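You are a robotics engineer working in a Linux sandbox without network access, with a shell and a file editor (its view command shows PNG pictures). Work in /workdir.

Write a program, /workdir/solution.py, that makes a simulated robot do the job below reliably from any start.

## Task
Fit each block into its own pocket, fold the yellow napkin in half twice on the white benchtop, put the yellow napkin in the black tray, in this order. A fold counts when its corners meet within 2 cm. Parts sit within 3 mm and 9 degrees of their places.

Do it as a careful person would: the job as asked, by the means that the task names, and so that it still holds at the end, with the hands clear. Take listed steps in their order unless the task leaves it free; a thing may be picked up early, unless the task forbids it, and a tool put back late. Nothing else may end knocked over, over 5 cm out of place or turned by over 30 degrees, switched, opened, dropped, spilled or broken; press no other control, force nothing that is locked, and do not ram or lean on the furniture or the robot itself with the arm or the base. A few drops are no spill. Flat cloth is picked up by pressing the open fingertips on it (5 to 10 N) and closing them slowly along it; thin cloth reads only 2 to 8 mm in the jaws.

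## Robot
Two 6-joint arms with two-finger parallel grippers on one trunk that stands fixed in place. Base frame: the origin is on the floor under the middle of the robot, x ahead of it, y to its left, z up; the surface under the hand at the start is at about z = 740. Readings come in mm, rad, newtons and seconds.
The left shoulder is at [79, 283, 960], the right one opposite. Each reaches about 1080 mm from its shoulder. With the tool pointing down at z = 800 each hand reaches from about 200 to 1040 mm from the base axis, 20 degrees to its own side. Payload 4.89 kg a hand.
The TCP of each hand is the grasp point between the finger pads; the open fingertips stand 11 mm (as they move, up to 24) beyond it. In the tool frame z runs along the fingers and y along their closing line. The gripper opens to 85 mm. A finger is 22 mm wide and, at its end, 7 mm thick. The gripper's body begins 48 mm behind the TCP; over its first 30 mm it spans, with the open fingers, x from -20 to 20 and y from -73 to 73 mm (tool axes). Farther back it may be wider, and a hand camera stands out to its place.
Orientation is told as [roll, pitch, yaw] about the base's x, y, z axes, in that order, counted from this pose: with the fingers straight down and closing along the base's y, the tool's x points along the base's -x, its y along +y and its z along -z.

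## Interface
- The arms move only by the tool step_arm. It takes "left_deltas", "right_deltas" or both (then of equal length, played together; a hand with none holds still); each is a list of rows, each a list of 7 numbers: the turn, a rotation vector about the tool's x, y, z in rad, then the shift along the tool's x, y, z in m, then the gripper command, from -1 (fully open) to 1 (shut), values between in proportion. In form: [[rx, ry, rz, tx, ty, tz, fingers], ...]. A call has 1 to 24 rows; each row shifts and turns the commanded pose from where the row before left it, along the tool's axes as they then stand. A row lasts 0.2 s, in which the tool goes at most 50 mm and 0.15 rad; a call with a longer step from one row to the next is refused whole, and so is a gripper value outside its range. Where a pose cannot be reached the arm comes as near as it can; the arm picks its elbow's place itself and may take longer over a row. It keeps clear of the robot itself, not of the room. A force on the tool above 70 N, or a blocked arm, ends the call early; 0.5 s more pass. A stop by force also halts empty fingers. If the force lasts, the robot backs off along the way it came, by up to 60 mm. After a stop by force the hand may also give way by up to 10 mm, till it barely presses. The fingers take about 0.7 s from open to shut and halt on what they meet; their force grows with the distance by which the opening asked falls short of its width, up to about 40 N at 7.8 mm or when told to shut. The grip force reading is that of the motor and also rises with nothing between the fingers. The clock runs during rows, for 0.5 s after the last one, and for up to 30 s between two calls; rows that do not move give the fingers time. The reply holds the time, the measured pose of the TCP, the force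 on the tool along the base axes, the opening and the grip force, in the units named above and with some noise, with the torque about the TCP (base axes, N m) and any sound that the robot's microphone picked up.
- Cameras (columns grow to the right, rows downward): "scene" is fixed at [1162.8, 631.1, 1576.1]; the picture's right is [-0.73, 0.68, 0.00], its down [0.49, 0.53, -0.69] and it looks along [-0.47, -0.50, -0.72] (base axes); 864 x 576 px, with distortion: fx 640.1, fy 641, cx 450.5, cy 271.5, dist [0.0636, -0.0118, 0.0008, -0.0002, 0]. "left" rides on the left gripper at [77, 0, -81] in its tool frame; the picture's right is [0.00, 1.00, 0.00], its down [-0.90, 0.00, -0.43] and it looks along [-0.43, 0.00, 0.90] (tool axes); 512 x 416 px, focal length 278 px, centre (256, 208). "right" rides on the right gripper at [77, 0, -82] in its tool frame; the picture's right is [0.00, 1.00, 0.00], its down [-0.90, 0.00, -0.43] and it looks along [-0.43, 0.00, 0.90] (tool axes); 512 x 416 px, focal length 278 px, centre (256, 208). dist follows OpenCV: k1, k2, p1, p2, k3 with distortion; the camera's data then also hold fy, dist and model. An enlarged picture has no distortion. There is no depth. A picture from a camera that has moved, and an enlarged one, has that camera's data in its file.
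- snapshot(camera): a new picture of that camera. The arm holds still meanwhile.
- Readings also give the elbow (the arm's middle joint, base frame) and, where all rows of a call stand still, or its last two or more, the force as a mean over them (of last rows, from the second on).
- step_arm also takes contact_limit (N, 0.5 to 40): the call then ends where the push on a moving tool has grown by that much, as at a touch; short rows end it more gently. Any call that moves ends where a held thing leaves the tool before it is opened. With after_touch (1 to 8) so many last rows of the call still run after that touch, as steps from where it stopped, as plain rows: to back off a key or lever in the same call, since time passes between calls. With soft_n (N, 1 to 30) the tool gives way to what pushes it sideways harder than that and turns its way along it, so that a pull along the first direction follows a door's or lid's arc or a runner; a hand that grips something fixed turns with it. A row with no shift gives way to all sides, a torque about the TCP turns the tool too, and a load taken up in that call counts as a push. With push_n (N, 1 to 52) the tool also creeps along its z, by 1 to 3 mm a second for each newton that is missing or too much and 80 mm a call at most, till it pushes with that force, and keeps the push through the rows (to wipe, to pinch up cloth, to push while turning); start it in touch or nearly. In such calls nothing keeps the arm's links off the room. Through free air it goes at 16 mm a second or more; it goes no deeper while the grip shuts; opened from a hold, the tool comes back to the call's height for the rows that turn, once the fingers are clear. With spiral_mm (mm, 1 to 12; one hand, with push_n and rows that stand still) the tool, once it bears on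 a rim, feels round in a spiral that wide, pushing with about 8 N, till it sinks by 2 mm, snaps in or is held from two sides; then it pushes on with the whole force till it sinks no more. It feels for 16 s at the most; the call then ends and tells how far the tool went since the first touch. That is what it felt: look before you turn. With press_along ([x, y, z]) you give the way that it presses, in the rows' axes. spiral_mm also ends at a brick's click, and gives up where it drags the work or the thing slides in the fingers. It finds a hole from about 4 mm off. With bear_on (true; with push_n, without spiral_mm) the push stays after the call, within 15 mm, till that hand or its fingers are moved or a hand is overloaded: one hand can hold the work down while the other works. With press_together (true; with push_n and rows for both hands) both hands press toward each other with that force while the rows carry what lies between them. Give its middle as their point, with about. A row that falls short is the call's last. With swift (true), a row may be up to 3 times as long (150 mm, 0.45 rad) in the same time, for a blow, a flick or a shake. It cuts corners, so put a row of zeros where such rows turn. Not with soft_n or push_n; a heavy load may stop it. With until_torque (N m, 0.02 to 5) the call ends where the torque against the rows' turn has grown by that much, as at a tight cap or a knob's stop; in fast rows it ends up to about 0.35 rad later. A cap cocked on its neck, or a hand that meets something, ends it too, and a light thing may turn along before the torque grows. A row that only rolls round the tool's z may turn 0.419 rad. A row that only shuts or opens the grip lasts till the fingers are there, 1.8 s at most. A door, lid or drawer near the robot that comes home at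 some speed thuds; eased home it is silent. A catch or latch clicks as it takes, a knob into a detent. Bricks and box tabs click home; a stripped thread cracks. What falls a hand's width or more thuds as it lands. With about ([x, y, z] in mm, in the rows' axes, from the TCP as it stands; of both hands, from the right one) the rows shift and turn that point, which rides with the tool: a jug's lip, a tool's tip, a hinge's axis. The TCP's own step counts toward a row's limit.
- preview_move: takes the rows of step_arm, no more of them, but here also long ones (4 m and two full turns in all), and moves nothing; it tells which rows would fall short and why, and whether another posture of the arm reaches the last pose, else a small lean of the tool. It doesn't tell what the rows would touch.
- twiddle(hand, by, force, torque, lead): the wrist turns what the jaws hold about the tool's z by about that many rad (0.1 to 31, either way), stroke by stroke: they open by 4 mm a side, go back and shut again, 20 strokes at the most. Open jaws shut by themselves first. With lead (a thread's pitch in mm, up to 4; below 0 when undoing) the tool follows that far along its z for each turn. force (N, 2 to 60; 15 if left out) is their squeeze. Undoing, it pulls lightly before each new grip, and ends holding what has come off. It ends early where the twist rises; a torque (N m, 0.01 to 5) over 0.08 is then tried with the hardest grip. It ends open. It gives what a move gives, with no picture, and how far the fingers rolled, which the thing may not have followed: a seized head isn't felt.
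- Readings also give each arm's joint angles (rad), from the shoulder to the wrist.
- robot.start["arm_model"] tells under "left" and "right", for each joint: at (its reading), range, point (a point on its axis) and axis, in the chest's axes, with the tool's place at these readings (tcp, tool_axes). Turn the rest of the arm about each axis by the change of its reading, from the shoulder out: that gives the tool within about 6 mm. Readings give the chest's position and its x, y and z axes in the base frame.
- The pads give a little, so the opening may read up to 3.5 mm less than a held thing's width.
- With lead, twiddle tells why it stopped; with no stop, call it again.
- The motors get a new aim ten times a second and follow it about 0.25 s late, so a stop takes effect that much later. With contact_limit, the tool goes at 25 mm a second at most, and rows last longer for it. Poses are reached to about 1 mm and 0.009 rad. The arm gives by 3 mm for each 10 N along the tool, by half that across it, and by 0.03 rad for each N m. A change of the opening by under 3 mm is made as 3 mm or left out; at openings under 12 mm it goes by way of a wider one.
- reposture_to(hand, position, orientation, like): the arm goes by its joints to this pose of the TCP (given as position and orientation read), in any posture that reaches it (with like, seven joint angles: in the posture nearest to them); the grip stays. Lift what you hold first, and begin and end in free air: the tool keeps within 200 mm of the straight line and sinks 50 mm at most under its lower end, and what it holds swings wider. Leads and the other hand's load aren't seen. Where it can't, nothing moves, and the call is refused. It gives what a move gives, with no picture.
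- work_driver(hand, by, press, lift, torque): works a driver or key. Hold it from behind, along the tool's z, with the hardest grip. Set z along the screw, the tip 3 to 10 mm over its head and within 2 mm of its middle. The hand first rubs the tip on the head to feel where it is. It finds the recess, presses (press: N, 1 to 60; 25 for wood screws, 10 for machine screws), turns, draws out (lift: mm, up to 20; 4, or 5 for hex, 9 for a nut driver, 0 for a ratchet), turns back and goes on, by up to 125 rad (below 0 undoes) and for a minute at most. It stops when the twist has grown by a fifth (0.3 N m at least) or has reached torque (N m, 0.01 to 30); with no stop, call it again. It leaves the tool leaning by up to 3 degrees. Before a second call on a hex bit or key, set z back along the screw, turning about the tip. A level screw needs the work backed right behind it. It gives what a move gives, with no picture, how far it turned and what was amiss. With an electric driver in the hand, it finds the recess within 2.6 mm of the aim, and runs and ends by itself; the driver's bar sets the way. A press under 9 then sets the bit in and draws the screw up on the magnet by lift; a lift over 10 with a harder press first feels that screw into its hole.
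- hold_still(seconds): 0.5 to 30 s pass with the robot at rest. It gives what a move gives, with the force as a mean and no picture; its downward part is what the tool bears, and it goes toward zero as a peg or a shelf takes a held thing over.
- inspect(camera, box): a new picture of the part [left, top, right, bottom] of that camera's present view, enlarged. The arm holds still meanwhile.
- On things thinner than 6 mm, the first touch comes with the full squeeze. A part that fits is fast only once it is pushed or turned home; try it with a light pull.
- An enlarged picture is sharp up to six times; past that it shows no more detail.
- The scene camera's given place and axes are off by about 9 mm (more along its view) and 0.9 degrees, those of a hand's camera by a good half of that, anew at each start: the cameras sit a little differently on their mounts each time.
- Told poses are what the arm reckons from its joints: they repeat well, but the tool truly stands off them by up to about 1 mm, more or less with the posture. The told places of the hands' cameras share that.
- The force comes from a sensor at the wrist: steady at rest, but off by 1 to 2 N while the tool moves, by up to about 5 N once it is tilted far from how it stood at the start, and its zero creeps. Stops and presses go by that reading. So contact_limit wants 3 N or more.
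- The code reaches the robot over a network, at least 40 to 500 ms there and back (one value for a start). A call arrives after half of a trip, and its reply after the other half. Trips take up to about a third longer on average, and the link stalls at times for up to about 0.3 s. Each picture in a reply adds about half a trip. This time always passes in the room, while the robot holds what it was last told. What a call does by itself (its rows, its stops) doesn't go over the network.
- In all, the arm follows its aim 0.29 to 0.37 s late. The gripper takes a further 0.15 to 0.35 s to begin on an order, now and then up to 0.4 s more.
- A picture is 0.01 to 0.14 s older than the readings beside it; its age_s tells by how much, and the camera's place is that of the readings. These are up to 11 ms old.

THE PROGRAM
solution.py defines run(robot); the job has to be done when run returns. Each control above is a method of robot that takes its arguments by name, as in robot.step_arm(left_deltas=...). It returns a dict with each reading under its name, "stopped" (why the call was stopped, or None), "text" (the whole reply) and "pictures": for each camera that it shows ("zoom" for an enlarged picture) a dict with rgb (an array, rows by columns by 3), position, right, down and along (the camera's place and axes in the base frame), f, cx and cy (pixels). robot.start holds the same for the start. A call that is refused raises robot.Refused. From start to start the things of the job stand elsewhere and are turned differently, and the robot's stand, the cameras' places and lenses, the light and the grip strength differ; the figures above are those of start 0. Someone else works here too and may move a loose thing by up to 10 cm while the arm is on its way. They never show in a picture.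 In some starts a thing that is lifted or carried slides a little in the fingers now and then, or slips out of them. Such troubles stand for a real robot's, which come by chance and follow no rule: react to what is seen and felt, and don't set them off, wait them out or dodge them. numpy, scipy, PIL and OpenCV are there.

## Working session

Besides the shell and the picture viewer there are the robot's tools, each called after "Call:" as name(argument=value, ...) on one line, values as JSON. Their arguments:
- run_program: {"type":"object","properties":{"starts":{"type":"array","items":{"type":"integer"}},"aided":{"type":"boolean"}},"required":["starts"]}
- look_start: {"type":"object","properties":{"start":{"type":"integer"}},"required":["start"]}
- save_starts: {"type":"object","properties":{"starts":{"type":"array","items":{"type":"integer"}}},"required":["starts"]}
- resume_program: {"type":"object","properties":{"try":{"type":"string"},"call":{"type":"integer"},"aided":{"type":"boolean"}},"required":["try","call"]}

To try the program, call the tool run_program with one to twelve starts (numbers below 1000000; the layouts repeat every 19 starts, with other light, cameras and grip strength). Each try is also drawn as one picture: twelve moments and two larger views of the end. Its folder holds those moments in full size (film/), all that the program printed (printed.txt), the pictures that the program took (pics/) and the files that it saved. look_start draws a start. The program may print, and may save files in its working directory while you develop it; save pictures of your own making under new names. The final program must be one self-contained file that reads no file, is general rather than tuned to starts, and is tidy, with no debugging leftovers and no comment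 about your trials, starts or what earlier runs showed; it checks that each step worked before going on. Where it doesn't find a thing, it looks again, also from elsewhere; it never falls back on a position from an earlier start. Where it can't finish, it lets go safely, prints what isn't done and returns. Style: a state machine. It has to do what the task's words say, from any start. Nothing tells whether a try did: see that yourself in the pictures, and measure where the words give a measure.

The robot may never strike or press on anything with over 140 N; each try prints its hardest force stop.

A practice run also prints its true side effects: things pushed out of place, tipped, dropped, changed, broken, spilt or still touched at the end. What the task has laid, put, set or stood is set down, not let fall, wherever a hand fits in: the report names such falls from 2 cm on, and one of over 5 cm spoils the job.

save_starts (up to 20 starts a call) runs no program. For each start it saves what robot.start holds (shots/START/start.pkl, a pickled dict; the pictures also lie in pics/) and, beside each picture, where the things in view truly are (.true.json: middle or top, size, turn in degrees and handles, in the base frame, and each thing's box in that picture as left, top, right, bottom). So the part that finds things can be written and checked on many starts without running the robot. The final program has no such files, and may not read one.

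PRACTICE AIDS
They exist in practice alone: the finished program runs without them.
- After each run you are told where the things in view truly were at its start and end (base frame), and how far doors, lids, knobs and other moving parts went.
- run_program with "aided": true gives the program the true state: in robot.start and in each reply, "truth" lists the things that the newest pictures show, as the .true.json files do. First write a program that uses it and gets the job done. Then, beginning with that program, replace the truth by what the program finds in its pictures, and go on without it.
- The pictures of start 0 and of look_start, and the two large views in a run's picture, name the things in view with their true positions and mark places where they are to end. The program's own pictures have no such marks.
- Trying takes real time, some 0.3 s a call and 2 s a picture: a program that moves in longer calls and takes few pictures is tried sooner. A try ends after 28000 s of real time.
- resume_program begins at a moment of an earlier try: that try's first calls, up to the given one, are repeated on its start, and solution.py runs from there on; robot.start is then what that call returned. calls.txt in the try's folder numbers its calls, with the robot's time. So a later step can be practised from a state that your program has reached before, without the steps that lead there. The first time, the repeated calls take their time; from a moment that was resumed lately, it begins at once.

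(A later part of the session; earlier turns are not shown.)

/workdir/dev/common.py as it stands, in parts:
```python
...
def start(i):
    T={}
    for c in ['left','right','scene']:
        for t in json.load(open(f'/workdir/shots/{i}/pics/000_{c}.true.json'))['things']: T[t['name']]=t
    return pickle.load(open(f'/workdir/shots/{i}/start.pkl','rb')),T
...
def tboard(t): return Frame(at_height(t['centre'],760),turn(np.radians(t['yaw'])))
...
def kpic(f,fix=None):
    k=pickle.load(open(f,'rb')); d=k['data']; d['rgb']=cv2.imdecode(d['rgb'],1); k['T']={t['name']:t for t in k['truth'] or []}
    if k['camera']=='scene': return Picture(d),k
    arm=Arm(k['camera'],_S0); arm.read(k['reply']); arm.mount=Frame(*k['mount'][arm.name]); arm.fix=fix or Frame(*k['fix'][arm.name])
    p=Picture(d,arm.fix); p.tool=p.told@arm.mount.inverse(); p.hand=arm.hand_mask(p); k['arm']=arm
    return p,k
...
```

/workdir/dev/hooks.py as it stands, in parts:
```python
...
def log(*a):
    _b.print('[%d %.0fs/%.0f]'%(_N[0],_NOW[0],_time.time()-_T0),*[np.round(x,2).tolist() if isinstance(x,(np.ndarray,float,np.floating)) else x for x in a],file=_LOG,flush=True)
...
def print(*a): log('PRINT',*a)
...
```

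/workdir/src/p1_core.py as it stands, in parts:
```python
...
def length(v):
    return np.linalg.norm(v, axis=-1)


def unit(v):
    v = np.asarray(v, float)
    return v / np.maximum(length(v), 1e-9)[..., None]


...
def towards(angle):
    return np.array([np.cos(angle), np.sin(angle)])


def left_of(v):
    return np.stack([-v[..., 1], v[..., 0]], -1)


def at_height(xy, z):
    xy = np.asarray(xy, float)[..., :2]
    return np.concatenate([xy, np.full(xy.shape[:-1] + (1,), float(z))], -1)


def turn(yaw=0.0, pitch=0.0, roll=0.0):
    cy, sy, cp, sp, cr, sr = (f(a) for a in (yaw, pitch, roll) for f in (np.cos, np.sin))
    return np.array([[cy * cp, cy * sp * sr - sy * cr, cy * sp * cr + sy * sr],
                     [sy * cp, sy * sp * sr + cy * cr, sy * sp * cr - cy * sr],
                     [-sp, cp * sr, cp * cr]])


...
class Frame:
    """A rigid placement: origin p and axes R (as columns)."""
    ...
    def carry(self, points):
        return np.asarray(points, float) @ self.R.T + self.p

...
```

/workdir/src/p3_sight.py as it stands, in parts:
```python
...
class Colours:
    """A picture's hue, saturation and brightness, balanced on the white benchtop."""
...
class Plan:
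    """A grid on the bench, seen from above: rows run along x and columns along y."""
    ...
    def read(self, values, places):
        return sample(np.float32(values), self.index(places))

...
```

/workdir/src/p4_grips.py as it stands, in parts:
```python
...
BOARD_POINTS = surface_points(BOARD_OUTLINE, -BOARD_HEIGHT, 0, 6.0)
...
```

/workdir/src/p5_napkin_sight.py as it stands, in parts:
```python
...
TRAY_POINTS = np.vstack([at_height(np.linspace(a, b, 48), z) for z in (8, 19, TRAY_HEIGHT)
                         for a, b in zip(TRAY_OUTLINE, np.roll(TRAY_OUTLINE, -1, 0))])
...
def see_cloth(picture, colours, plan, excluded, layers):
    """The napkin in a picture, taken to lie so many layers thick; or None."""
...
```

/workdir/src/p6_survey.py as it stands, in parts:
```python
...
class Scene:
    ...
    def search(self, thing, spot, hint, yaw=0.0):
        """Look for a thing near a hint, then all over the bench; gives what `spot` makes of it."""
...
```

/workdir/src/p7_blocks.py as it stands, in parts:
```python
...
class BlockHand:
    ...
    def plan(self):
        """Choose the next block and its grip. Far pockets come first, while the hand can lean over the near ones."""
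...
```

View /workdir/v/a.png

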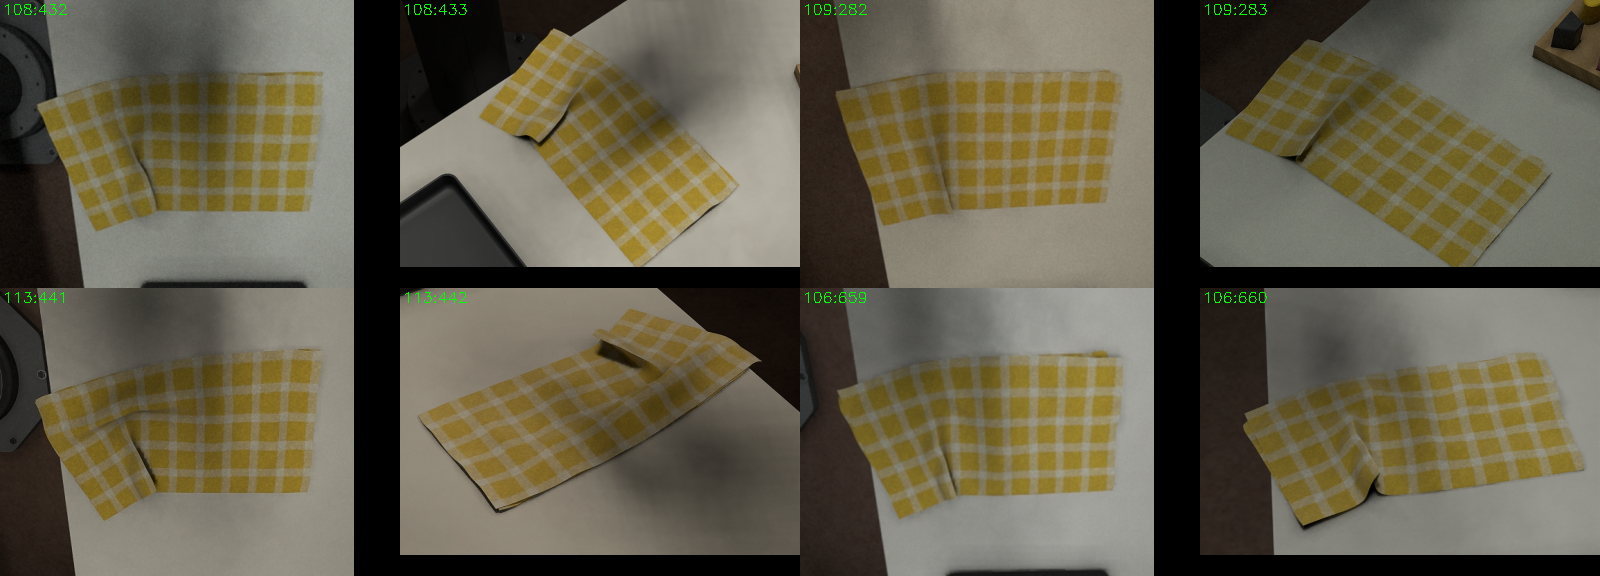

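```bash
cd /workdir && cat src/p6*.py | sed -n 1,218p; cat dev/smoke.py dev/tail.py; ls -t dev | head -12
```

```text
# ---------------------------------------------------------------- what is known of the bench

SIDEWAYS = -np.pi / 2
BEHIND_TRAY = 245.0


class Scene:
    """Where things stand, and the looking with the left hand's camera that finds it out."""

    def __init__(self, rig):
        self.rig, self.arm = rig, rig.left
        self.tints = {name: bench_tint(picture) for name, picture in rig.lens.items()}
        self.board = self.tray = self.front = self.side = self.napkin = None
        self.loose, self.seated = {}, set()

    def blocks(self, but=None):
        frames = {**self.loose, **{shape: shape.seat(self.board) for shape in self.seated}}
        return {shape: frame for shape, frame in frames.items() if shape is not but}

    def obstacles(self, but=None):
        """Points on the hard things that stand on the bench."""
        points = [frame.carry(BLOCK_POINTS[shape]) for shape, frame in self.blocks(but).items()]
        return np.vstack([self.board.carry(BOARD_POINTS), self.tray.carry(TRAY_POINTS), *points])

    def napkin_points(self):
        return at_height(self.napkin.plan.places[::3, ::3][self.napkin.depth[::3, ::3] > 6], BENCH_Z + 22)

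    def look(self, points=None):
        picture = self.rig.view(self.arm, points)
        return picture, Colours(picture, self.tints[self.arm.name])

    def look_from(self, pose, points=None):
        self.rig.travel(self.arm, self.arm.drawn_in(pose))
        return self.look(points)

    def hint(self, spot):
        picture = self.rig.overview()
        return spot(picture, Colours(picture, self.tints["scene"]))

    def search(self, thing, spot, hint, yaw=0.0):
        """Look for a thing near a hint, then all over the bench; gives what `spot` makes of it."""
        sides = (350, 100, 550, -150) if yaw == 0 else (-50, -250, 200, 450)
        places = [(x, y) for y in sides for x in (620, 850, 420)]
        if hint is not None:
            places = [hint[:2], hint[:2] - (60, 0)] + places
        for place in places:
            found = spot(*self.look_from(self.arm.facing(at_height(place, BENCH_Z), 400, yaw)))
            if found is not None:
                return found
        raise Trouble(f"{thing} is nowhere to be seen")

    # The fixed things

    def find_board(self):
        def spot(picture, colours):
            fits = [fit_board(picture, guess, {shape: shape.seat(guess) for shape in self.seated},
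                              freedoms((5, 5, 5), (0.01, 0.01, 0.06)), (6, 4, 2.5, 1.5, 1))
                    for guess in (self.board, spot_board(picture, colours)) if guess is not None]
            fit = max(fits, key=lambda fit: fit.support, default=None)
            if fit is None or fit.support < 0.4:
                return None
            return Frame(at_height(fit.frame.p, BENCH_Z + BOARD_HEIGHT), turn(fit.frame.yaw))

        hint = self.board or self.hint(spot_board)
        self.board = self.search("the board", spot, hint and hint.p)

    def track_board(self, picture, blocks):
        """Follow the board, which may have been nudged; False if the picture does not show it clearly."""
        near, far = (fit_board(picture, self.board, blocks, on_level(reaches[0], 0.05), reaches)
                     for reaches in ((4, 2.5, 1.5, 1), (12, 8, 5, 3, 1.5, 1)))
        fit = far if far.support > near.support + 0.1 else near
        if fit.support > 0.35:
            self.board = fit.frame
        return fit.support > 0.35

    def calibrate(self):
        """Find how the camera truly sits on the hand, from several views of the board."""
        arm, middle = self.arm, self.board.p
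        azimuth = arm.posture(tool_pose(middle)).azimuth
        poses = [arm.facing(middle + (-170, y, 0), 330, 0.0) for y in (140, -110)]
        poses += [arm.facing(middle, distance, azimuth + swing)
                  for swing, distance in ((0, 260), (1.5, 170), (0, 170), (-1.5, 170))]
        sightings = []
        for pose in poses:
            picture, _ = self.look_from(pose, self.board.carry(BOARD_CORNERS * 1.25))
            fit = fit_board(picture, self.board, {}, freedoms((8, 8, 8), (0.015, 0.015, 0.04)),
                            (14, 9, 6, 4, 2.5, 1.5, 1))
            if fit.support > 0.45:
                sightings.append((picture, fit.matches))
        if len(sightings) < 5:
            raise Trouble("the board was not made out in enough views")
        fix, board, residue = camera_fix(sightings, self.board)
        if residue > 0.35:
            raise Trouble("the views of the board disagree")
        arm.fix, self.board = fix, board

    def find_front(self):
        x = max((self.hint(bench_edge) or 0) + 40, 380)
        self.front = self.search("the bench's front edge", bench_edge, np.array([x, 100]))

    def find_side(self):
        """Find the bench's right edge behind the tray."""
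        x, y = self.tray.p[:2] + (BEHIND_TRAY, -TRAY_HALF)
        spot = partial(bench_edge, plan=Plan((x - 80, y - 400), (x + 80, y), 3.0), axis=1)
        self.side = self.search("the bench's right edge", spot, np.array([x, y]), SIDEWAYS)

    def inland(self, place):
        """How far a place is from those edges of the bench that the napkin comes near."""
        return min(place[0] - self.front, np.inf if self.side is None else place[1] - self.side)

    def spot_tray(self, picture, colours):
        return track_tray(picture, colours, self.tray, morph(yellowness(colours) > 0.15, cv2.MORPH_DILATE, 4))

    def find_tray(self):
        hint = self.tray or self.hint(spot_tray)
        self.tray = self.search("the tray", self.spot_tray, hint and hint.p + (0, 170, 0), SIDEWAYS)

    # The blocks

    def hiding(self, picture, shape, frame):
        """Where other blocks stand in front of one."""
        distance = length(frame.p - picture.camera.p)
        nearer = {s: f for s, f in self.blocks(shape).items() if length(f.p - picture.camera.p) < distance}
        return blocks_mask(picture, nearer)

    def shows_seated(self, picture, colours, shape):
        """Whether a picture shows a block down in its pocket. The pocket's floor has the block's colour too."""
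        seat = shape.seat(self.board)
        hidden = self.hiding(picture, shape, seat)
        whole = picture.outline_mask(seat.carry(shape.corners))
        pocket, top = (picture.outline_mask(self.board.carry(at_height(rim, 0)))
                       for rim in (grown(shape.rim, 1.5), BOARD_OUTLINE))
        proud = whole & top & ~pocket & ~hidden & ~picture.hand
        own = colours.of_block(shape, 0, 1) if shape.colour else colours.saturation < 0.15
        if proud.sum() <= 0.12 * whole.sum() or own[proud].mean() < 0.35:
            return False
        fit = fit_block(picture, shape, seat, freedoms((1, 1, 4), (0.03, 0.03, 0.05)), (4, 2, 1), hidden, inner=True)
        return fit.support > 0.42 and length(fit.frame.p - seat.p) < 3.0 and fit.frame.lean < 0.09

    def check_pockets(self):
        """Look at the board from several sides to see which blocks sit in their pockets."""
        self.find_board()
        azimuth = self.arm.posture(tool_pose(self.board.p)).azimuth
        found = set()
        for swing, ahead in ((0.0, 100), (1.2, 100), (-1.2, 100), (0.6, 30)):
            pose = self.arm.facing(self.board.p - ahead * at_height(towards(azimuth + swing), 0), 210, azimuth + swing)
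            picture, colours = self.look_from(pose, self.board.carry(prism(BOARD_OUTLINE * 1.1, -BOARD_HEIGHT, 30)))
            self.track_board(picture, self.blocks())
            found |= {shape for shape in SHAPES if shape not in found and self.shows_seated(picture, colours, shape)}
            if swing and found >= self.seated or len(found) == len(SHAPES):
                break
        self.seated = found
        self.loose = {shape: frame for shape, frame in self.loose.items() if shape not in found}

    def find_blocks(self):
        """Find the blocks whose places are not known, looking from as many places as it takes."""
        wanted = [shape for shape in SHAPES if shape not in self.blocks()]
        near = [(self.front + x, y) for x in (70, 250) for y in (390, 130)]
        wider = [(self.front + x, y) for y in (600, -120, 260) for x in (40, 220, 400)]
        best = {}
        for count, place in enumerate(near + [self.board.p[:2] - (70, 0)] + wider):
            enough = 0.75 if count < 5 else 0.55
            wanted = [shape for shape in wanted if shape not in best or best[shape].support < enough]
            if not wanted:
                break
            picture, colours = self.look_from(self.arm.facing(at_height(place, BENCH_Z), 270, 0.0))
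            middle = picture.on_level(picture.size * (0.5, 0.4), BENCH_Z)
            for shape in wanted:
                fit = find_block(picture, colours, shape, self.board, middle, 380, self.blocks())
                if fit and (shape not in best or fit.support > best[shape].support):
                    best[shape] = fit
        self.loose.update({shape: fit.frame for shape, fit in best.items()})

    def track(self, shape, least):
        """Look closely at a loose block; gives its frame, or None if it is no longer where it was."""
        frame = self.loose[shape]
        picture, colours = self.look(frame.carry(shape.corners * 1.8))
        hidden = self.hiding(picture, shape, frame)
        fit = fit_block(picture, shape, frame, on_level(3, 0.1 * (shape.ways < 8)), (4, 2, 1), hidden)
        return fit.frame if fit.support * colour_share(picture, colours, shape, fit.frame, hidden) > least else None

    def refind(self, shape):
        """Look for a block round the place where it was; it counts as lost if it isn't there."""
        last = self.loose.pop(shape)
        pose = self.arm.facing(at_height(last.p, BENCH_Z) - (30, 0, 0), 210, 0.0)
        fit = find_block(*self.look_from(pose), shape, self.board, last.p, 170, self.blocks())
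        if fit and fit.support > 0.55:
            self.loose[shape] = fit.frame

    # The napkin

    def spot_napkin(self, picture, colours, plan=WORKSPACE, layers=1):
        excluded = blocks_mask(picture, self.blocks()) | picture.outline_mask(self.board.carry(BOARD_CORNERS * 1.02))
        return see_cloth(picture, colours, plan, excluded, layers)

    def find_napkin(self, hint=None, layers=1):
        """See the whole napkin from above, and the tray too if it shows."""
        def spot(picture, colours):
            self.tray = self.spot_tray(picture, colours) or self.tray
            return self.spot_napkin(picture, colours)

        if hint is None:
            hint = getattr(self.napkin or self.hint(self.spot_napkin), "middle", None)
        rough = self.search("the napkin", spot, hint, SIDEWAYS)
        views = (430, SIDEWAYS, 50), (500, SIDEWAYS, 90), (470, 0.0, 70), (520, -0.8, 70)
        for distance, yaw, ahead in (*views, (None, 0, 0)):
            if rough.whole:
                box = prism(rough.outline + 30 * unit(rough.outline - rough.middle), BENCH_Z, BENCH_Z + 30)
                reach = np.ptp(rough.outline, axis=0) / 2 + 40
                plan = Plan(rough.middle - reach, rough.middle + reach, 1.25)
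                cloth = self.spot_napkin(*self.look(box), plan, layers)
                if cloth and cloth.whole:
                    self.napkin = cloth
                    return cloth
            if distance:
                target = at_height(rough.middle - ahead * towards(yaw), BENCH_Z)
                rough = spot(*self.look_from(self.arm.facing(target, distance, yaw))) or rough
        raise Trouble("part of the napkin stays hidden")
# crude offline smoke test: kinematic robot that always returns the start pictures
import pickle,runpy,os,numpy as np,tempfile
from scipy.spatial.transform import Rotation as Ro
S=pickle.load(open('/workdir/shots/3/start.pkl','rb')); os.chdir(tempfile.mkdtemp())
import json; TR=json.load(open('/workdir/shots/3/pics/000_scene.true.json'))['things']
class Stop(BaseException): pass
class Robot:
    class Refused(Exception): pass
    start=S; n=0
    def __init__(s): s.r={k:v for k,v in S.items() if k!='pictures'}; s.r.update(stopped=None,text='')
    def tick(s):
        s.n+=1
        if s.n>12: raise Stop
    def step_arm(s,**kw):
        s.tick()
        for a in('left','right'):
            D=np.diag([-1.,1,-1]); R=Ro.from_euler('xyz',s.r[a+'_orientation']).as_matrix()@D; p=np.array(s.r[a+'_position'],float)
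            for row in kw.get(a+'_deltas',[]): p=p+R@np.array(row[3:6])*1000; R=R@Ro.from_rotvec(row[:3]).as_matrix()
            s.r[a+'_position']=p.tolist(); s.r[a+'_orientation']=Ro.from_matrix(R@D).as_euler('xyz').tolist()
        return dict(s.r)
    def hold_still(s,seconds): return dict(s.r)
    def snapshot(s,camera): s.tick(); return dict(pictures={camera:S['pictures'][camera]},text='',stopped=None,truth=TR)
    def inspect(s,camera,box): s.tick(); return dict(pictures={'zoom':S['pictures'][camera]},text='',stopped=None,truth=TR)
G=runpy.run_path("/workdir/solution.py")
try: G["run"](Robot())
except Stop: print('smoke ok')
if os.path.exists('log.txt') and 'CRASH' in open('log.txt').read(): print(open('log.txt').read()[-500:])
_run=run
def run(robot):
    try: _run(robot)
    except Exception as e:
        log('CRASH',_tbk.format_exc()); _b.print('CRASH',repr(e)[:80])
q6.py
q5.py
q4.py
q3.py
pc.py
w4.py
b1.py
w6.py
q2.py
hooks.py
w5.py
f2.sh
```

```bash
cd /workdir && cat > /tmp/m.py <<'E'
exec(open('dev/common.py').read())
u,v=np.meshgrid(np.arange(-166,167,2.),np.arange(-82,83,2.),indexing='ij')   # u toward far end, v toward the hems
for d,e in ((0,0),(40,0),(60,0),(78,0),(100,0),(0,40),(0,-40),(60,40),(60,-40),(78,82),(78,-82)):
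    r=np.stack([u+d,v-e],-1); f=unit(left_of(r))  # clockwise turn: friction anticlockwise
    out=[]
    for s in (-49,49):
        m=(u*np.sign(s)>abs(s)); M=((u-s)*f[...,1]-v*f[...,0])[m].sum()*4; N=(f[...,0]*np.sign(s))[m].sum()*4
        out.append('M %5.0f N %5.1f compress %5.1f'%(M/1e3,N/1e3,6*M/164**2-N/164))
    print(d,e,out)
for i in range(19):
    _,T=start(i); b=tboard(T[[k for k in T if 'board' in k][0]]); tr=[t for k,t in T.items() if 'tray' in k][0]
    tray=Frame(at_height(tr['top'],740),turn(np.radians(tr['yaw']))); front=tray.p[0]-195
    ob=np.vstack([b.carry(BOARD_POINTS),tray.carry(TRAY_POINTS)])[:,:2]; res=[]
    for d in (0,50,78,100):
        best=[]
        for x in (188-d,):
            P=np.array([(front+x,y) for y in np.arange(-330,160,4.)]); room=np.full(len(P),999.)
            for th in np.linspace(np.pi/2,0,7):
                w=towards(th); q=(ob[None]-(P+d*w)[:,None])@np.array([w,left_of(w)]).T
                room=np.minimum(room,(np.abs(q)-(168,84)).max(2).min(1))
            ok=P[room>6][:,1]; res.append('d%d room %3.0f y %s'%(d,room.max(),(int(ok.min()),int(ok.max())) if len(ok) else None))
    print(i,int(front),res)
E
python3 /tmp/m.py
```

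```text
0 0 ['M  1456 N  -0.0 compress 324.7', 'M  1456 N  -0.0 compress 324.7']
40 0 ['M  1515 N   0.0 compress 338.1', 'M  1399 N   0.0 compress 312.1']
60 0 ['M  1508 N  -0.0 compress 336.4', 'M  1377 N   0.0 compress 307.1']
78 0 ['M  1423 N   0.0 compress 317.4', 'M  1360 N  -0.0 compress 303.3']
100 0 ['M  1192 N  -0.0 compress 265.9', 'M  1342 N   0.0 compress 299.3']
0 40 ['M  1374 N  -5.7 compress 341.6', 'M  1374 N   5.7 compress 271.5']
0 -40 ['M  1374 N   5.7 compress 271.5', 'M  1374 N  -5.7 compress 341.6']
60 40 ['M  1346 N  -7.9 compress 348.1', 'M  1338 N   4.2 compress 273.0']
60 -40 ['M  1346 N   7.9 compress 252.3', 'M  1338 N  -4.2 compress 324.1']
78 82 ['M   761 N -15.8 compress 266.1', 'M  1239 N   7.5 compress 230.5']
78 -82 ['M   761 N  15.8 compress  73.4', 'M  1239 N  -7.5 compress 322.1']
0 575 ['d0 room -15 y None', 'd50 room -14 y None', 'd78 room -11 y None', 'd100 room  -8 y None']
1 425 ['d0 room  52 y (-70, 78)', 'd50 room  63 y (-110, 62)', 'd78 room  63 y (-130, 58)', 'd100 room  71 y (-150, 50)']
2 475 ['d0 room  -1 y None', 'd50 room  10 y (-62, -54)', 'd78 room  10 y (-82, -70)', 'd100 room  13 y (-98, -62)']
3 475 ['d0 room  27 y (-170, -118)', 'd50 room  26 y (-210, -158)', 'd78 room  27 y (-230, -178)', 'd100 room  29 y (-250, -194)']
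4 425 ['d0 room  16 y (-18, 38)', 'd50 room  25 y (-62, 26)', 'd78 room  27 y (-82, 74)', 'd100 room  30 y (-98, 154)']
5 225 ['d0 room  55 y (-118, 158)', 'd50 room  62 y (-162, 158)', 'd78 room  72 y (-182, 158)', 'd100 room  80 y (-198, 158)']
6 525 ['d0 room  15 y (-18, 6)', 'd50 room  22 y (-62, -18)', 'd78 room  24 y (-82, -34)', 'd100 room  25 y (-98, -46)']
7 475 ['d0 room -14 y None', 'd50 room  -8 y None', 'd78 room  -4 y None', 'd100 room  -2 y None']
8 275 ['d0 room  19 y (-170, -134)', 'd50 room  24 y (-210, -158)', 'd78 room  28 y (-230, -174)', 'd100 room  31 y (-250, -190)']
9 425 ['d0 room  25 y (-18, 26)', 'd50 room  32 y (-62, 18)', 'd78 room  37 y (-82, 18)', 'd100 room  40 y (-98, 10)']
10 425 ['d0 room   3 y None', 'd50 room  11 y (-10, -2)', 'd78 room  12 y (-30, 2)', 'd100 room  19 y (-50, -6)']
11 575 ['d0 room  34 y (-18, 70)', 'd50 room  45 y (-62, 62)', 'd78 room  50 y (-82, 58)', 'd100 room  50 y (-98, 50)']
12 475 ['d0 room  73 y (-170, 62)', 'd50 room  78 y (-210, 62)', 'd78 room  87 y (-230, 58)', 'd100 room  92 y (-250, 58)']
13 375 ['d0 room  11 y (-18, -10)', 'd50 room  17 y (-62, -30)', 'd78 room  18 y (-82, -50)', 'd100 room  22 y (-98, -58)']
14 575 ['d0 room  29 y (-170, -114)', 'd50 room  32 y (-210, -146)', 'd78 room  31 y (-230, -162)', 'd100 room  30 y (-250, -178)']
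15 575 ['d0 room  18 y (-170, -130)', 'd50 room  27 y (-210, -142)', 'd78 room  31 y (-230, -146)', 'd100 room  34 y (-250, -154)']
16 575 ['d0 room  25 y (-70, -2)', 'd50 room  37 y (-110, 2)', 'd78 room  40 y (-130, -10)', 'd100 room  42 y (-150, -10)']
17 475 ['d0 room  14 y (-118, -94)', 'd50 room  23 y (-162, -110)', 'd78 room  27 y (-182, -126)', 'd100 room  30 y (-198, -118)']
18 475 ['d0 room  57 y (-118, 38)', 'd50 room  65 y (-162, 22)', 'd78 room  67 y (-182, 14)', 'd100 room  70 y (-198, 6)']
```

```bash
cd /workdir && cat > /tmp/m.py <<'E'
exec(open('dev/common.py').read())
u,v=np.meshgrid(np.arange(-166,167,2.),np.arange(-82,83,2.),indexing='ij')
def load(d,e,shift=0):
    r=np.stack([u+d,v-e],-1); f=unit(left_of(r)); out=[]
    for s in (-49-shift,49-shift):
        m=((u-s)*np.sign(s)>0); M=((u-s)*f[...,1]-v*f[...,0])[m].sum()*4; N=(f[...,0]*np.sign(s))[m].sum()*4
        out.append(int(6*M/164**2-N/164))
    return out
for D in ((0,0),(80,0),(80,60),(80,100),(80,140),(100,100)):
    print(D,[load(np.array(D)@-left_of(towards(t))/1.57,-np.array(D)@towards(t)/1.57) for t in np.linspace(np.pi/2,0,5)])
for R in ((0,-80),(-20,-100),(20,-60)): print('arc',R,load(*R))
for i in range(19):
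    _,T=start(i); b=tboard(T[[k for k in T if 'board' in k][0]]); tr=[t for k,t in T.items() if 'tray' in k][0]
    tray=Frame(at_height(tr['top'],740),turn(np.radians(tr['yaw']))); front=tray.p[0]-195
    ob=np.vstack([b.carry(BOARD_POINTS),tray.carry(TRAY_POINTS)])[:,:2]; res=[]
    for D in ((0,0),(80,0),(80,60),(80,100),'arc'):
            P=np.array([(front+188,y) for y in np.arange(-330,200,4.)]); room=np.full(len(P),999.)
            for t in np.linspace(0,1,7):
                w=towards(np.pi/2*(1-t)); c=P-(1-t)*np.array(D) if D!='arc' else P-(0,80)+80*left_of(w); q=(ob[None]-c[:,None])@np.array([w,left_of(w)]).T
                room=np.minimum(room,(np.abs(q)-(168,84)).max(2).min(1))
            res.append('%s %3.0f@%d'%(D,room.max(),P[room.argmax(),1]))
    print(i,int(front),int(tray.p[1]),res)
E
python3 /tmp/m.py
```

```text
(0, 0) [[324, 324], [324, 324], [324, 324], [324, 324], [324, 324]]
(80, 0) [[339, 309], [308, 321], [274, 329], [254, 335], [252, 340]]
(80, 60) [[264, 326], [230, 332], [225, 334], [238, 337], [259, 345]]
(80, 100) [[187, 327], [180, 328], [202, 325], [232, 324], [261, 335]]
(80, 140) [[111, 323], [145, 316], [186, 302], [227, 290], [262, 296]]
(100, 100) [[169, 325], [154, 326], [180, 320], [213, 314], [247, 319]]
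arc (0, -80) [198, 327]
arc (-20, -100) [180, 306]
arc (20, -60) [225, 334]
0 575 -335 ['(0, 0) -15@-50', '(80, 0)  -7@-38', '(80, 60) -17@-2', '(80, 100) -28@26', 'arc -31@2']
1 425 -385 ['(0, 0)  52@-6', '(80, 0)  58@2', '(80, 60)  47@30', '(80, 100)  40@50', 'arc  43@34']
2 475 -335 ['(0, 0)  -1@-30', '(80, 0)   3@-22', '(80, 60)  -9@10', '(80, 100) -17@38', 'arc  -7@26']
3 475 -485 ['(0, 0)  27@-142', '(80, 0)  28@-138', '(80, 60)  24@-102', '(80, 100)  18@-74', 'arc  17@-98']
4 425 -335 ['(0, 0)  16@-6', '(80, 0)  16@-6', '(80, 60)  16@38', '(80, 100)  16@74', 'arc  17@198']
5 225 -435 ['(0, 0)  55@-54', '(80, 0)  55@-54', '(80, 60)  46@-26', '(80, 100)  46@10', 'arc  46@-14']
6 525 -335 ['(0, 0)  15@-6', '(80, 0)  19@-2', '(80, 60)  10@30', '(80, 100)   0@54', 'arc   4@38']
7 475 -385 ['(0, 0) -14@-98', '(80, 0) -11@-94', '(80, 60) -19@-54', '(80, 100) -29@-26', 'arc -26@-42']
8 275 -485 ['(0, 0)  19@-150', '(80, 0)  27@-142', '(80, 60)  18@-110', '(80, 100)  11@-86', 'arc  10@-106']
9 425 -335 ['(0, 0)  25@6', '(80, 0)  28@10', '(80, 60)  16@38', '(80, 100)   5@58', 'arc   9@42']
10 425 -285 ['(0, 0)   3@26', '(80, 0)   4@26', '(80, 60)  -3@66', '(80, 100) -17@86', 'arc  -8@78']
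11 575 -335 ['(0, 0)  34@18', '(80, 0)  36@22', '(80, 60)  26@54', '(80, 100)  20@78', 'arc  28@66']
12 475 -485 ['(0, 0)  73@-78', '(80, 0)  74@-78', '(80, 60)  68@-46', '(80, 100)  61@-22', 'arc  68@-38']
13 375 -335 ['(0, 0)  11@-14', '(80, 0)  17@-6', '(80, 60)   5@26', '(80, 100)  -4@50', 'arc  -0@34']
14 575 -485 ['(0, 0)  29@-138', '(80, 0)  29@-138', '(80, 60)  25@-102', '(80, 100)  19@-74', 'arc  22@-94']
15 575 -485 ['(0, 0)  18@-154', '(80, 0)  21@-146', '(80, 60)   6@-122', '(80, 100)  -5@-98', 'arc   2@-114']
16 575 -385 ['(0, 0)  25@-46', '(80, 0)  34@-30', '(80, 60)  25@2', '(80, 100)  11@14', 'arc  21@6']
17 475 -435 ['(0, 0)  14@-106', '(80, 0)  21@-98', '(80, 60)   9@-70', '(80, 100)  -3@-50', 'arc   0@-66']
18 475 -435 ['(0, 0)  57@-50', '(80, 0)  66@-38', '(80, 60)  55@-14', '(80, 100)  42@6', 'arc  46@-14']
```

```bash
cd /workdir && grep -n -B14 "PRINT FOLD_ONCE" runs/086_start103/log.txt | cut -c1-330 | head -24; grep -n "PRINT" runs/086_start*/log.txt | cut -c1-200; cat dev/w6.py dev/w5.py
```

```text
611-[439 890s/1468]   step_arm 3 {'push_n': 12.0, 'press_along': [-0.0, -0.0, 1.0]} l p[491.0, -17.8, 762.3] a[-1.585, -0.0, 0.0] f[-1.0, 2.0, 12.0] t0.13 w51.1 r p[486.3, -315.4, 761.7] a[1.554, -0.0, 0.0] f[-1.6, -1.7, 11.9] t-0.12 w51.1
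612-[440 891s/1470]   step_arm 3 {'push_n': 12.0, 'press_along': [-0.0, -0.0, 1.0]} l p[490.8, -17.6, 762.3] a[-1.585, -0.002, 0.0] f[-0.5, 0.2, 11.9] t0.09 w51.1 r p[486.5, -315.5, 761.8] a[1.554, -0.002, 0.002] f[-1.8, -1.6, 11.6] t-0.10 w51.1
613-[441 892s/1472]   step_arm 3 {'push_n': 12.0, 'press_along': [-0.0, -0.0, 1.0]} l p[490.8, -17.6, 762.3] a[-1.585, -0.002, 0.0] f[-0.5, 0.2, 11.8] t0.08 w51.1 r p[486.4, -315.4, 761.7] a[1.554, -0.0, 0.002] f[-1.7, -2.4, 12.7] t-0.12 w51.5
614-[442 894s/1475]   step_arm 3 {'push_n': 12.0, 'press_along': [-0.0, -0.0, 1.0]} l p[490.8, -17.7, 762.3] a[-1.585, -0.002, 0.0] f[-0.6, 0.2, 11.8] t0.08 w51.1 r p[487.5, -315.5, 761.7] a[1.553, 0.002, 0.009] f[-0.5, -2.3, 11.4] t0.06 w51.5
615-[443 908s/1501]   step_arm 9 {'push_n': 12.0, 'press_along': [-0.0, -0.0, 1.0]} l p[491.3, -17.8, 765.8] a[-1.585, -0.002, 0.002] f[-0.2, -0.3, 12.2] t0.07 w5.0 r p[486.0, -314.7, 765.6] a[1.553, -0.0, 0.012] f[-0.7, -0.2, 12.4] t0.13 w2.2
616-[443 908s/1501] PINCHED [5.0, 2.2]
617-[444 911s/1510]   step_arm 12  l p[491.8, -17.4, 954.0] a[-1.593, 0.007, -0.009] f[0.1, 0.4, -0.7] t0.01 w2.2 r p[485.2, -315.0, 954.7] a[1.553, -0.0, 0.002] f[-0.2, 0.0, -0.8] t0.04 w2.2
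618-[445 914s/1518]   step_arm 12  l p[228.2, -5.7, 958.9] a[-1.572, -0.005, 0.002] f[0.5, -0.3, -0.5] t0.10 w2.2 r p[227.1, -303.7, 958.2] a[1.571, 0.003, -0.003] f[0.2, -0.3, -0.6] t-0.02 w2.2
619-[446 914s/1520]   pic scene h_fold_once
620-[446 914s/1520] NAP h_fold_once [[241, 16, 786], [233, 15, 791], [227, -319, 785], [232, -316, 783]] open 0.1 top 951.0
621-[447 916s/1523]   step_arm 3 {'contact_limit': 3.5} l p[227.0, 0.3, 958.8] a[-1.567, -0.009, -0.002] f[0.2, -2.5, 0.0] t0.05 w2.2 r p[226.5, -307.2, 958.3] a[1.571, -0.005, 0.002] f[0.2, 2.7, 0.0] t-0.02 w2.2 stopped in row 3 (right hand): the force on the tool changed by as much as was asked; the commanded pose now lies on 
622-[447 916s/1523] TAUT 307.16
623-[448 918s/1528]   step_arm 24  l p[227.3, -2.4, 899.1] a[-1.576, 0.004, -0.002] f[0.0, -0.1, 0.0] t0.01 w2.2 r p[227.6, -306.1, 908.9] a[1.571, -0.0, -0.005] f[-0.1, 0.3, 0.2] t0.03 w2.2 right hand out of reach, approached as far as the arm can: row 5 (row 5: the arm would meet the robot's body; short by 9.0 mm and 0.0 rad)
624-[449 919s/1532]   step_arm 3  l p[254.7, -1.9, 894.5] a[-1.576, 0.009, 0.002] f[-0.5, -0.9, 0.6] t-0.06 w2.2 r p[255.0, -306.2, 904.1] a[1.571, -0.0, -0.005] f[-0.6, 0.4, -0.4] t0.08 w2.2
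625:[449 919s/1532] PRINT FOLD_ONCE: the left hand ended 244 mm short (out of reach)
--
846-[605 1273s/2171]   step_arm 14  l p[488.1, -0.4, 827.8] a[-1.599, -0.002, -0.004] f[-0.3, -0.2, 0.6] t-0.04 w50.4 r p[481.3, -295.9, 830.4] a[1.545, -0.004, 0.002] f[-0.2, -0.3, 0.4] t0.04 w50.0 stops so far: 1, the hardest at 70 N
847-[606 1275s/2172]   step_arm 4  l p[489.2, 0.2, 795.2] a[-1.59, -0.0, 0.005] f[-0.1, 0.1, -0.4] t-0.04 w50.4 r p[481.6, -296.9, 793.9] a[1.545, 0.004, -0.002] f[0.1, -0.2, -0.2] t0.04 w50.0 stops so far: 1, the hardest at 70 N
848-[607 1277s/2175]   step_arm 9 {'contact_limit': 4} l p[489.6, -0.0, 762.9] a[-1.599, -0.0, 0.004] f[-0.7, 0.0, 1.8] t-0.11 w50.4 r p[481.7, -296.6, 762.5] a[1.545, 0.004, 0.0] f[0.1, -0.4, 0.6] t0.02 w50.0 stops so far: 1, the hardest at 70 N stopped in row 9 (left hand): the force on the tool changed by as much as was asked
849-[608 1279s/2178]   step_arm 3 {'push_n': 12.0, 'press_along': [-0.0, -0.0, 1.0]} l p[490.0, -0.1, 762.5] a[-1.599, -0.0, 0.0] f[-1.6, 1.5, 9.6] t0.02 w51.1 r p[482.3, -296.4, 761.9] a[1.545, -0.002, 0.004] f[-1.1, -1.6, 9.5] t-0.01 w51.5 stops so far: 1, the hardest at 70 N
850-[609 1289s/2201]   step_arm 9 {'push_n': 12.0, 'press_along': [-0.0, -0.0, 1.0]} l p[489.5, -0.7, 766.1] a[-1.599, 0.002, 0.005] f[-1.0, -0.1, 12.3] t0.04 w3.2 r p[482.2, -295.9, 765.4] a[1.548, -0.002, 0.004] f[-0.6, -0.0, 12.4] t0.02 w2.2 stops so far: 1, the hardest at 70 N
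851-[609 1289s/2201] PINCHED [3.2, 2.2]
852-[610 1292s/2211]   step_arm 12  l p[491.3, 0.5, 953.2] a[-1.599, 0.002, -0.009] f[0.2, -0.5, -0.7] t0.06 w2.2 r p[480.9, -295.9, 954.2] a[1.547, -0.003, 0.002] f[-0.1, 0.0, 0.1] t0.02 w2.2 stops so far: 1, the hardest at 70 N
853-[611 1295s/2225]   step_arm 12  l p[227.2, -8.0, 958.7] a[-1.567, -0.002, -0.002] f[-0.1, 0.2, -0.4] t0.00 w2.2 r p[227.2, -302.0, 957.6] a[1.565, 0.007, -0.004] f[0.3, -0.5, -0.7] t-0.04 w2.2 stops so far: 1, the hardest at 70 N
runs/086_start100/log.txt:1278:[903 1849s/3418] PRINT Gave up at LOOK_AT_NAPKIN: the napkin is not in the tray, folded twice.
runs/086_start102/log.txt:603:[417 943s/1422] PRINT Done.
runs/086_start103/log.txt:415:[301 576s/990] PRINT SHAKE_OUT: the right hand ended 335 mm short (stopped in row 3 (right hand): the held thing left the tool; the commanded pose is now the measured one
runs/086_start103/log.txt:625:[449 919s/1532] PRINT FOLD_ONCE: the left hand ended 244 mm short (out of reach)
runs/086_start103/log.txt:860:[615 1301s/2239] PRINT FOLD_ONCE: the left hand ended 243 mm short (out of reach)
runs/086_start103/log.txt:1172:[852 1842s/3391] PRINT Gave up at LOOK_AT_NAPKIN: the napkin is not in the tray, folded twice.
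runs/086_start106/log.txt:342:[241 506s/731] PRINT SPREAD: the left hand ended 178 mm short (stopped in row 5 (right hand): the held thing left the tool; the commanded pose is now the measured one)
runs/086_start106/log.txt:774:[557 1345s/2409] PRINT SPREAD: the fingertips came to rest 31 mm over the bench
runs/086_start106/log.txt:1047:[758 1866s/3480] PRINT Gave up at LOOK_AT_NAPKIN: the napkin is not in the tray, folded twice.
runs/086_start108/log.txt:1248:[880 1929s/3515] PRINT Gave up at LOOK_AT_NAPKIN: the napkin is not in the tray, folded twice.
runs/086_start109/log.txt:494:[347 633s/1106] PRINT SPREAD: the left hand ended 187 mm short (stopped in row 4 (right hand): the held thing left the tool; the commanded pose is now the measured one)
runs/086_start109/log.txt:519:[365 670s/1162] PRINT SPREAD: the left hand ended 173 mm short (stopped in row 5 (left hand): the held thing left the tool; the commanded pose is now the measured one)
runs/086_start109/log.txt:875:[618 1265s/2276] PRINT Done.
runs/086_start111/log.txt:553:[387 854s/1294] PRINT SPREAD: the left hand ended 173 mm short (stopped in row 1 (left hand): the held thing left the tool; the commanded pose is now the measured one)
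runs/086_start111/log.txt:847:[595 1369s/2196] PRINT Done.
runs/086_start113/log.txt:960:[681 1642s/2989] PRINT Done.
runs/086_start119/log.txt:307:[215 393s/491] PRINT SPREAD: the left hand ended 1 mm short (stopped in row 6 (left hand): the held thing left the tool; the commanded pose is now the measured one)
runs/086_start119/log.txt:746:[543 1123s/1793] PRINT Done.
runs/086_start122/log.txt:489:[340 698s/1058] PRINT FOLD_ONCE: the left hand ended 252 mm short (out of reach)
runs/086_start122/log.txt:639:[454 978s/1646] PRINT SPREAD: the left hand ended 195 mm short (stopped in row 4 (left hand): the held thing left the tool; the commanded pose is now the measured one)
runs/086_start122/log.txt:784:[551 1194s/2013] PRINT FOLD_ONCE: the left hand ended 251 mm short (out of reach)
runs/086_start122/log.txt:952:[672 1494s/2597] PRINT FOLD_ONCE: the left hand ended 252 mm short (out of reach)
runs/086_start122/log.txt:1138:[816 1847s/3398] PRINT Gave up at LOOK_AT_NAPKIN: the napkin is not in the tray, folded twice.
runs/086_start95/log.txt:1089:[756 1644s/2478] PRINT Done.
runs/086_start98/log.txt:593:[412 811s/1176] PRINT Done.
def run(robot):
    job=Job(robot); S,H,rig=job.scene,job.napkin_hands,job.rig; _SC[0]=S
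    job.survey()
    L=H.find_ledge(-100,HALF_LENGTH); log('LEDGE',L.p,L.yaw,'true side',_TRUTH['white benchtop']['top'][1]-640 if 'white benchtop' in _TRUTH else '')
    log('HOLD',H.edge_hold(L))
    _TAG[0]='side'; S.look_from(S.arm.facing(L.carry((140,0,0)),400,SIDEWAYS))
    rig.park(rig.left)
    NapkinHands.check_held=lambda self,least=0: None
    H.fold_over(L,L@Frame((309,0,0))); H.stow(L,L@Frame((138,0,0)))
    H.shift_tray(0.0); log('END')
OVERHANG=23.; GRIP_DEPTH=22.; FOLD_INSET=80.
ARC=[(-305,35,0.5),(-285,50,0.1),(-250,50,-0.3),(-200,45,-0.45),(-145,58,-0.45),(-100,70,-0.45),(-65,62,-0.45),(-40,40,-0.45),(-26,18,-0.45)]
SHOTS=(4,5,6,8)
def fold_over(self,sheet,pickup):
    rig,arm=self.rig,self.rig.right
    near,far=sheet.end((-1,0)),sheet.end((1,0)); along=unit(far.middle-near.middle)
    log('ENDS',near.middle,far.middle,near.outward,far.outward)
    self.take_edge(arm,*pickup.entry(near.right-2*along,heading(-near.outward)))
    end=Frame(at_height(far.left,BENCH_Z),turn(heading(along)))
    def at(run,h,lean):
        p=end@Frame((run,pickup.grip[1],h),turn(0,pickup.pitch-lean)@pickup.axes)
        return arm.leaning_out(p.backed(tip_reach(0)),p.p)
    last=0
    for k in SHOTS:
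        rig.go({arm:[at(*p) for p in ARC[last:k+1]]},step=10,rest=1); last=k+1
        t=_TAG[0]; _TAG[0]='t3'; c=tip_of(arm)[:2]; rig.overview(prism(np.array([c-(100,100),c+(70,100)]),740,820)); _TAG[0]=t
        log('AT',k,np.int32(own()).tolist(),'lean %.2f'%arm.pose.lean,arm.opening)
    rig.set_fingers({arm:18}); self.withdraw(np.array([8.,0,0]),back=30)
NapkinHands.fold_over=fold_over
def run(robot):
    job=resumed(robot); job.napkin_hint=np.array([700,-220.]); job.tray_shift=-36; job.hems_way=towards(np.pi)
    VISITS_ALLOWED.update({State.SHAKE_OUT:0,State.SPREAD:0,State.FIND_BLOCKS:0,State.SLIDE_TO_EDGE:0}); job.run(State.CHECK_HALF)
```

```bash
cd /workdir && cat > dev/q7.py <<'E'
exec(open('dev/common.py').read())
import re,json
for d in sorted(glob.glob('runs/08[16]_start*')):
    L=open(d+'/log.txt').read().split('\n'); out=[]; P=None; st=''
    for i,l in enumerate(L):
        m=re.search(r'STATE (\w+)',l)
        if m: st=m[1]
        m=re.search(r'^\[(\d+).*NAP (\w+) (\[\[.*\]\])',l)
        if m and m[2] in('look_at_napkin',):
            P=np.array(json.loads(m[3])); a=float(re.search(r'area (\S+)',L[i+1])[1])
            if a>0.66:
                p,k=kpic(f'{d}/k/{int(m[1]):03d}.pkl'); C=Colours(p,k['tint']); mid=(P[:,:2].max(0)+P[:,:2].min(0))/2; plan=Plan(mid-260,mid+260,1.25)
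                c=see_cloth(p,C,plan,p.hand,1); dep=plan.read(c.depth,P[:,:2])
                s='(%d/%d %d/%d)'%(dep[1],P[1,2]-740,dep[3],P[3,2]-740)
                if out and out[-1].startswith('(') and len(out)>1 and out[-2].startswith('('): out[-1]=s
                else: out.append(s)
        if 'PINCH line' in l and P is not None:
            if st=='fold_once': out.append('F1'); continue
            pl=[np.array(json.loads(x)) for x in re.findall(r"'[lr]', (\[[^\]]*\])",l)]; t='SP' if st=='spread' else 'SH'
            for q in pl:
                D=length(P[:,:2]-q)
                for j in(1,3):
                    if D[j]<60: t+=':c%d@%d'%(j,D[j])
            out.append(t)
    print(d[14:],' '.join(out))
E
python3 dev/q7.py
```

```text
76 SP:c3@28 (0/1 0/1) (0/1 0/1) SP:c1@41 (1/3 0/1) (1/2 0/1) SP:c3@44 (0/1 0/4) (0/1 0/1) SP:c1@41 (0/3 0/2) (0/1 1/5) F1 SH SP SP:c1@41 SP:c1@46:c3@27 (45/1 3/12) SP:c3@34 (7/1 0/14) (6/1 0/14) SP:c1@32 (6/1 7/12) SP:c3@32 (7/1 3/13) (7/1 0/11)
77 SP:c3@27 SP:c1@53:c3@33 (0/1 0/1) (0/1 0/1) F1
78 SP:c3@28 SP:c1@47 SP:c3@11 (7/1 31/1) (6/1 35/2) SP:c1@26 (7/1 7/20) (8/1 5/15) F1 SH SP SP:c1@39 (0/8 6/1) (8/17 6/1) F1 SP SP:c1@41 (1/12 9/1) (3/15 9/1) F1
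81 SP:c3@30 SP SP:c1@36 SP:c1@21 (23/1 0/1) (23/3 0/1) SP:c3@42 SH SP:c3@50 SP:c1@31:c3@59 SP:c3@44 (1/19 1/10) (8/11 0/3) F1 SP:c3@46 (6/16 0/1) (7/16 0/4) F1 SP:c3@23 SP:c1@44:c3@40 SP
82 SP:c3@27 SP:c1@47 SP:c3@29 (15/25 10/22) (14/13 9/20) SP:c1@10 SP:c3@25 SP:c1@32 SP (48/11 0/5) SP:c3@40 (1/6 0/3) (1/5 1/3) F1 SP SP:c3@28:c1@52 SP:c3@28:c1@39 (0/1 0/7) (0/1 0/5) F1 SH SP:c1@26 SP:c1@28 (1/9 0/1) (1/6 0/1) F1
83 SP:c3@29 (0/1 0/1) (0/1 0/4) F1 SP SP:c3@43:c1@14 SP:c1@26 SP:c1@10 SH:c3@34 SP:c1@22 SP:c3@17 (0/2 25/8) SP:c1@45 (0/1 2/17) (0/1 0/1) F1 SP SP:c3@30:c1@35 SP SP:c3@17:c1@38 (0/1 0/1) (0/3 0/1) F1
84 SP:c3@28 SP:c3@30 SP:c1@40 (1/1 0/4) (3/1 0/5) SP:c1@33 (0/1 0/4) (0/1 0/5) F1 SH SP SP:c1@34 (2/10 0/1) (2/10 0/1) SP:c1@37 (1/11 1/3) (0/7 0/2) SP:c1@43 (0/5 0/2) (2/11 0/2) F1 SH SP SP:c1@55:c3@33
86 SP:c3@28 SP:c1@43 SP:c3@32 SP:c1@39 (37/11 0/1) (38/11 0/1) SP:c3@29 SP:c3@35 (0/5 3/13) (1/6 2/9) SP:c1@37 (0/8 0/1) (0/9 0/1) F1
87 SP:c3@25 SP:c3@21 (0/3 18/27) (0/3 2/8) SP:c1@44 (0/3 2/9) (0/3 0/6) SP:c1@44 (0/1 0/1) (0/3 0/1) F1 SH SP:c1@41 SP:c3@49 SP:c1@27:c3@57 SP:c3@26 (0/5 1/8) (1/5 0/5) F1 SH SP:c1@58 SP SP:c1@26:c3@20 (1/1 0/1) (25/3 0/1)
89 SP:c3@30 SP:c3@31 SP:c3@30 (0/1 1/5) (0/1 1/4) SP:c3@23 (0/9 0/1) (0/1 1/1) SP:c3@18 (0/1 0/1) (0/2 1/1) SP:c3@20 (0/2 10/2) (0/1 8/2) SP:c3@14 SP:c1@36 SH SP SP:c1@52:c3@10 SP SP:c3@39 (0/4 0/2) (0/4 1/1) F1 SP
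92 SP:c1@15 SP:c3@25 SP:c3@9 SP:c3@9 SH SP:c1@42 SP:c1@52 SP SP:c1@27:c3@39 SH SP SP:c1@45:c3@44 SP SP:c3@29 SH:c3@23 SP:c1@14 SP:c3@27 (0/1 65/9) SP SP:c1@24 (0/1 0/4) (1/2 0/1) SP:c1@24
94 SP SP:c3@39 (0/1 36/18) SP:c1@42 (0/1 20/1) SP:c3@34 (0/1 24/4) (0/1 23/1) SP:c1@44 (0/1 0/1) (0/1 0/1) F1
100 SP:c3@28 (1/9 3/15) (1/6 2/12) SP:c1@44 (0/1 3/15) (0/1 1/6) SP:c3@38 (0/1 0/1) (0/1 2/7) F1 SP:c1@27 (0/2 0/8) (0/1 1/8) SP:c3@41 (0/1 0/1) (0/1 1/7) F1 SH SP SP:c1@44:c3@37 (3/13 2/9) (4/9 3/14) F1 SH SP SP:c3@36 (3/9 0/6) (3/11 0/7) SP:c3@41 (2/11 0/4) (2/10 1/2)
102 SP:c3@30 (0/1 1/2) (0/1 3/1) SP:c1@42 (1/1 2/19) (0/1 0/13) F1
103 SP:c3@29 SP:c1@42 SP:c3@39 SP SH SP SP:c1@43:c3@49 (0/1 0/1) SP:c3@40 (0/5 2/11) (0/2 0/1) F1 SP:c1@12:c3@27 SP:c1@41:c3@19 (0/1 2/8) (0/1 1/7) SP:c1@41 (0/1 0/1) (0/1 0/1) F1 SP:c1@39 SP:c3@15 SP:c3@13 (0/3 16/23) (0/4 17/23) SP:c1@29 (11/16 31/4) (11/16 26/2) SP:c1@23 SP:c3@27 (1/8 30/13) (1/7 30/13) SP:c1@25 (2/1 5/1)
106 SP:c3@25 SP:c3@32:c1@29 SP:c1@27 SP:c3@45 SP:c3@29 (0/1 11/21) SP:c1@38 (0/2 0/2) (0/1 0/1) F1 SH SP SP:c3@25 SP:c3@40 (7/0 0/1) (8/1 1/6) F1 SP SP:c1@14:c3@38 SH SP
108 SP:c3@28 (16/2 1/16) SP:c3@32 SP SP:c1@42 SP:c3@30 (0/1 0/1) SP:c1@44 (0/2 0/8) (0/2 1/5) SP:c3@35 (0/1 0/1) (0/1 2/7) F1 SP SP:c3@41 (0/1 0/1) (0/1 0/1) SP:c1@45 (0/6 0/1) (0/1 0/1) F1 SH SP:c3@26 SP:c3@8 (0/1 13/1) (0/1 21/1) SP:c1@43 (0/3 0/1) (0/1 0/1)
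109 SP:c3@18 (0/1 4/1) (2/1 7/1) F1 SP SP:c3@32:c1@37 SP:c1@38 SP:c3@22 SH:c3@28 SP:c1@29 SP:c3@21 (0/1 16/13) (0/1 16/13) SP:c1@38 (8/1 1/1) (0/1 2/1) F1
111 SP:c1@16 SP:c3@27 (1/11 13/11) (2/11 4/10) F1 SH SP:c1@32 SP SP:c1@54:c3@38 (0/3 2/10) (3/12 2/10) F1
113 SP SP:c1@31 (6/13 0/1) (6/12 0/1) SP:c3@41 (0/1 0/1) (0/1 0/1) SP:c1@42 SP:c1@52:c3@26 SP:c1@45 (0/1 0/1) (0/1 0/1) F1 SP SP:c1@24 SP:c3@43 SP:c3@33 (14/2 1/5) SP:c3@42 (2/9 0/5) (1/9 2/8) F1
119 SP:c3@30 (3/2 0/1) SP:c3@41 SP SP:c1@18 (21/25 0/1) (11/17 0/1) SP:c3@42 (0/1 0/1) (0/1 0/2) F1
122 SP:c3@29 SP (40/1 0/1) SP:c3@43 (0/1 1/8) (0/1 1/8) SP:c1@42 (8/1 1/11) (0/1 1/3) F1 SP:c1@22:c3@22 SP:c1@31 (13/1 6/22) SP:c3@31 (6/27 2/8) (5/25 1/7) SP:c1@31 (5/22 2/8) (5/22 0/3) SP:c1@34 (1/13 0/3) (1/13 1/3) F1 SP:c3@13 SP:c1@41 (3/18 3/11) (0/9 2/9) F1 SP:c1@26 SP:c3@16 SP:c3@43 SP:c1@48 (8/1 3/14) SP:c3@38 (25/1 35/2)
95 SP:c3@27 (0/1 3/1) (0/1 5/1) SP:c3@31 (0/1 14/0) (0/1 21/1) F1 SH SP:c1@50:c3@19 SP:c1@31:c3@37 (1/13 20/1) SP:c1@37 (6/16 0/1) (2/14 0/1) F1
98 SP:c3@28 (0/6 0/1) SP:c1@42 (0/1 0/1) (0/2 0/1) SP:c3@42 (0/4 0/1) (0/5 0/1) F1
```

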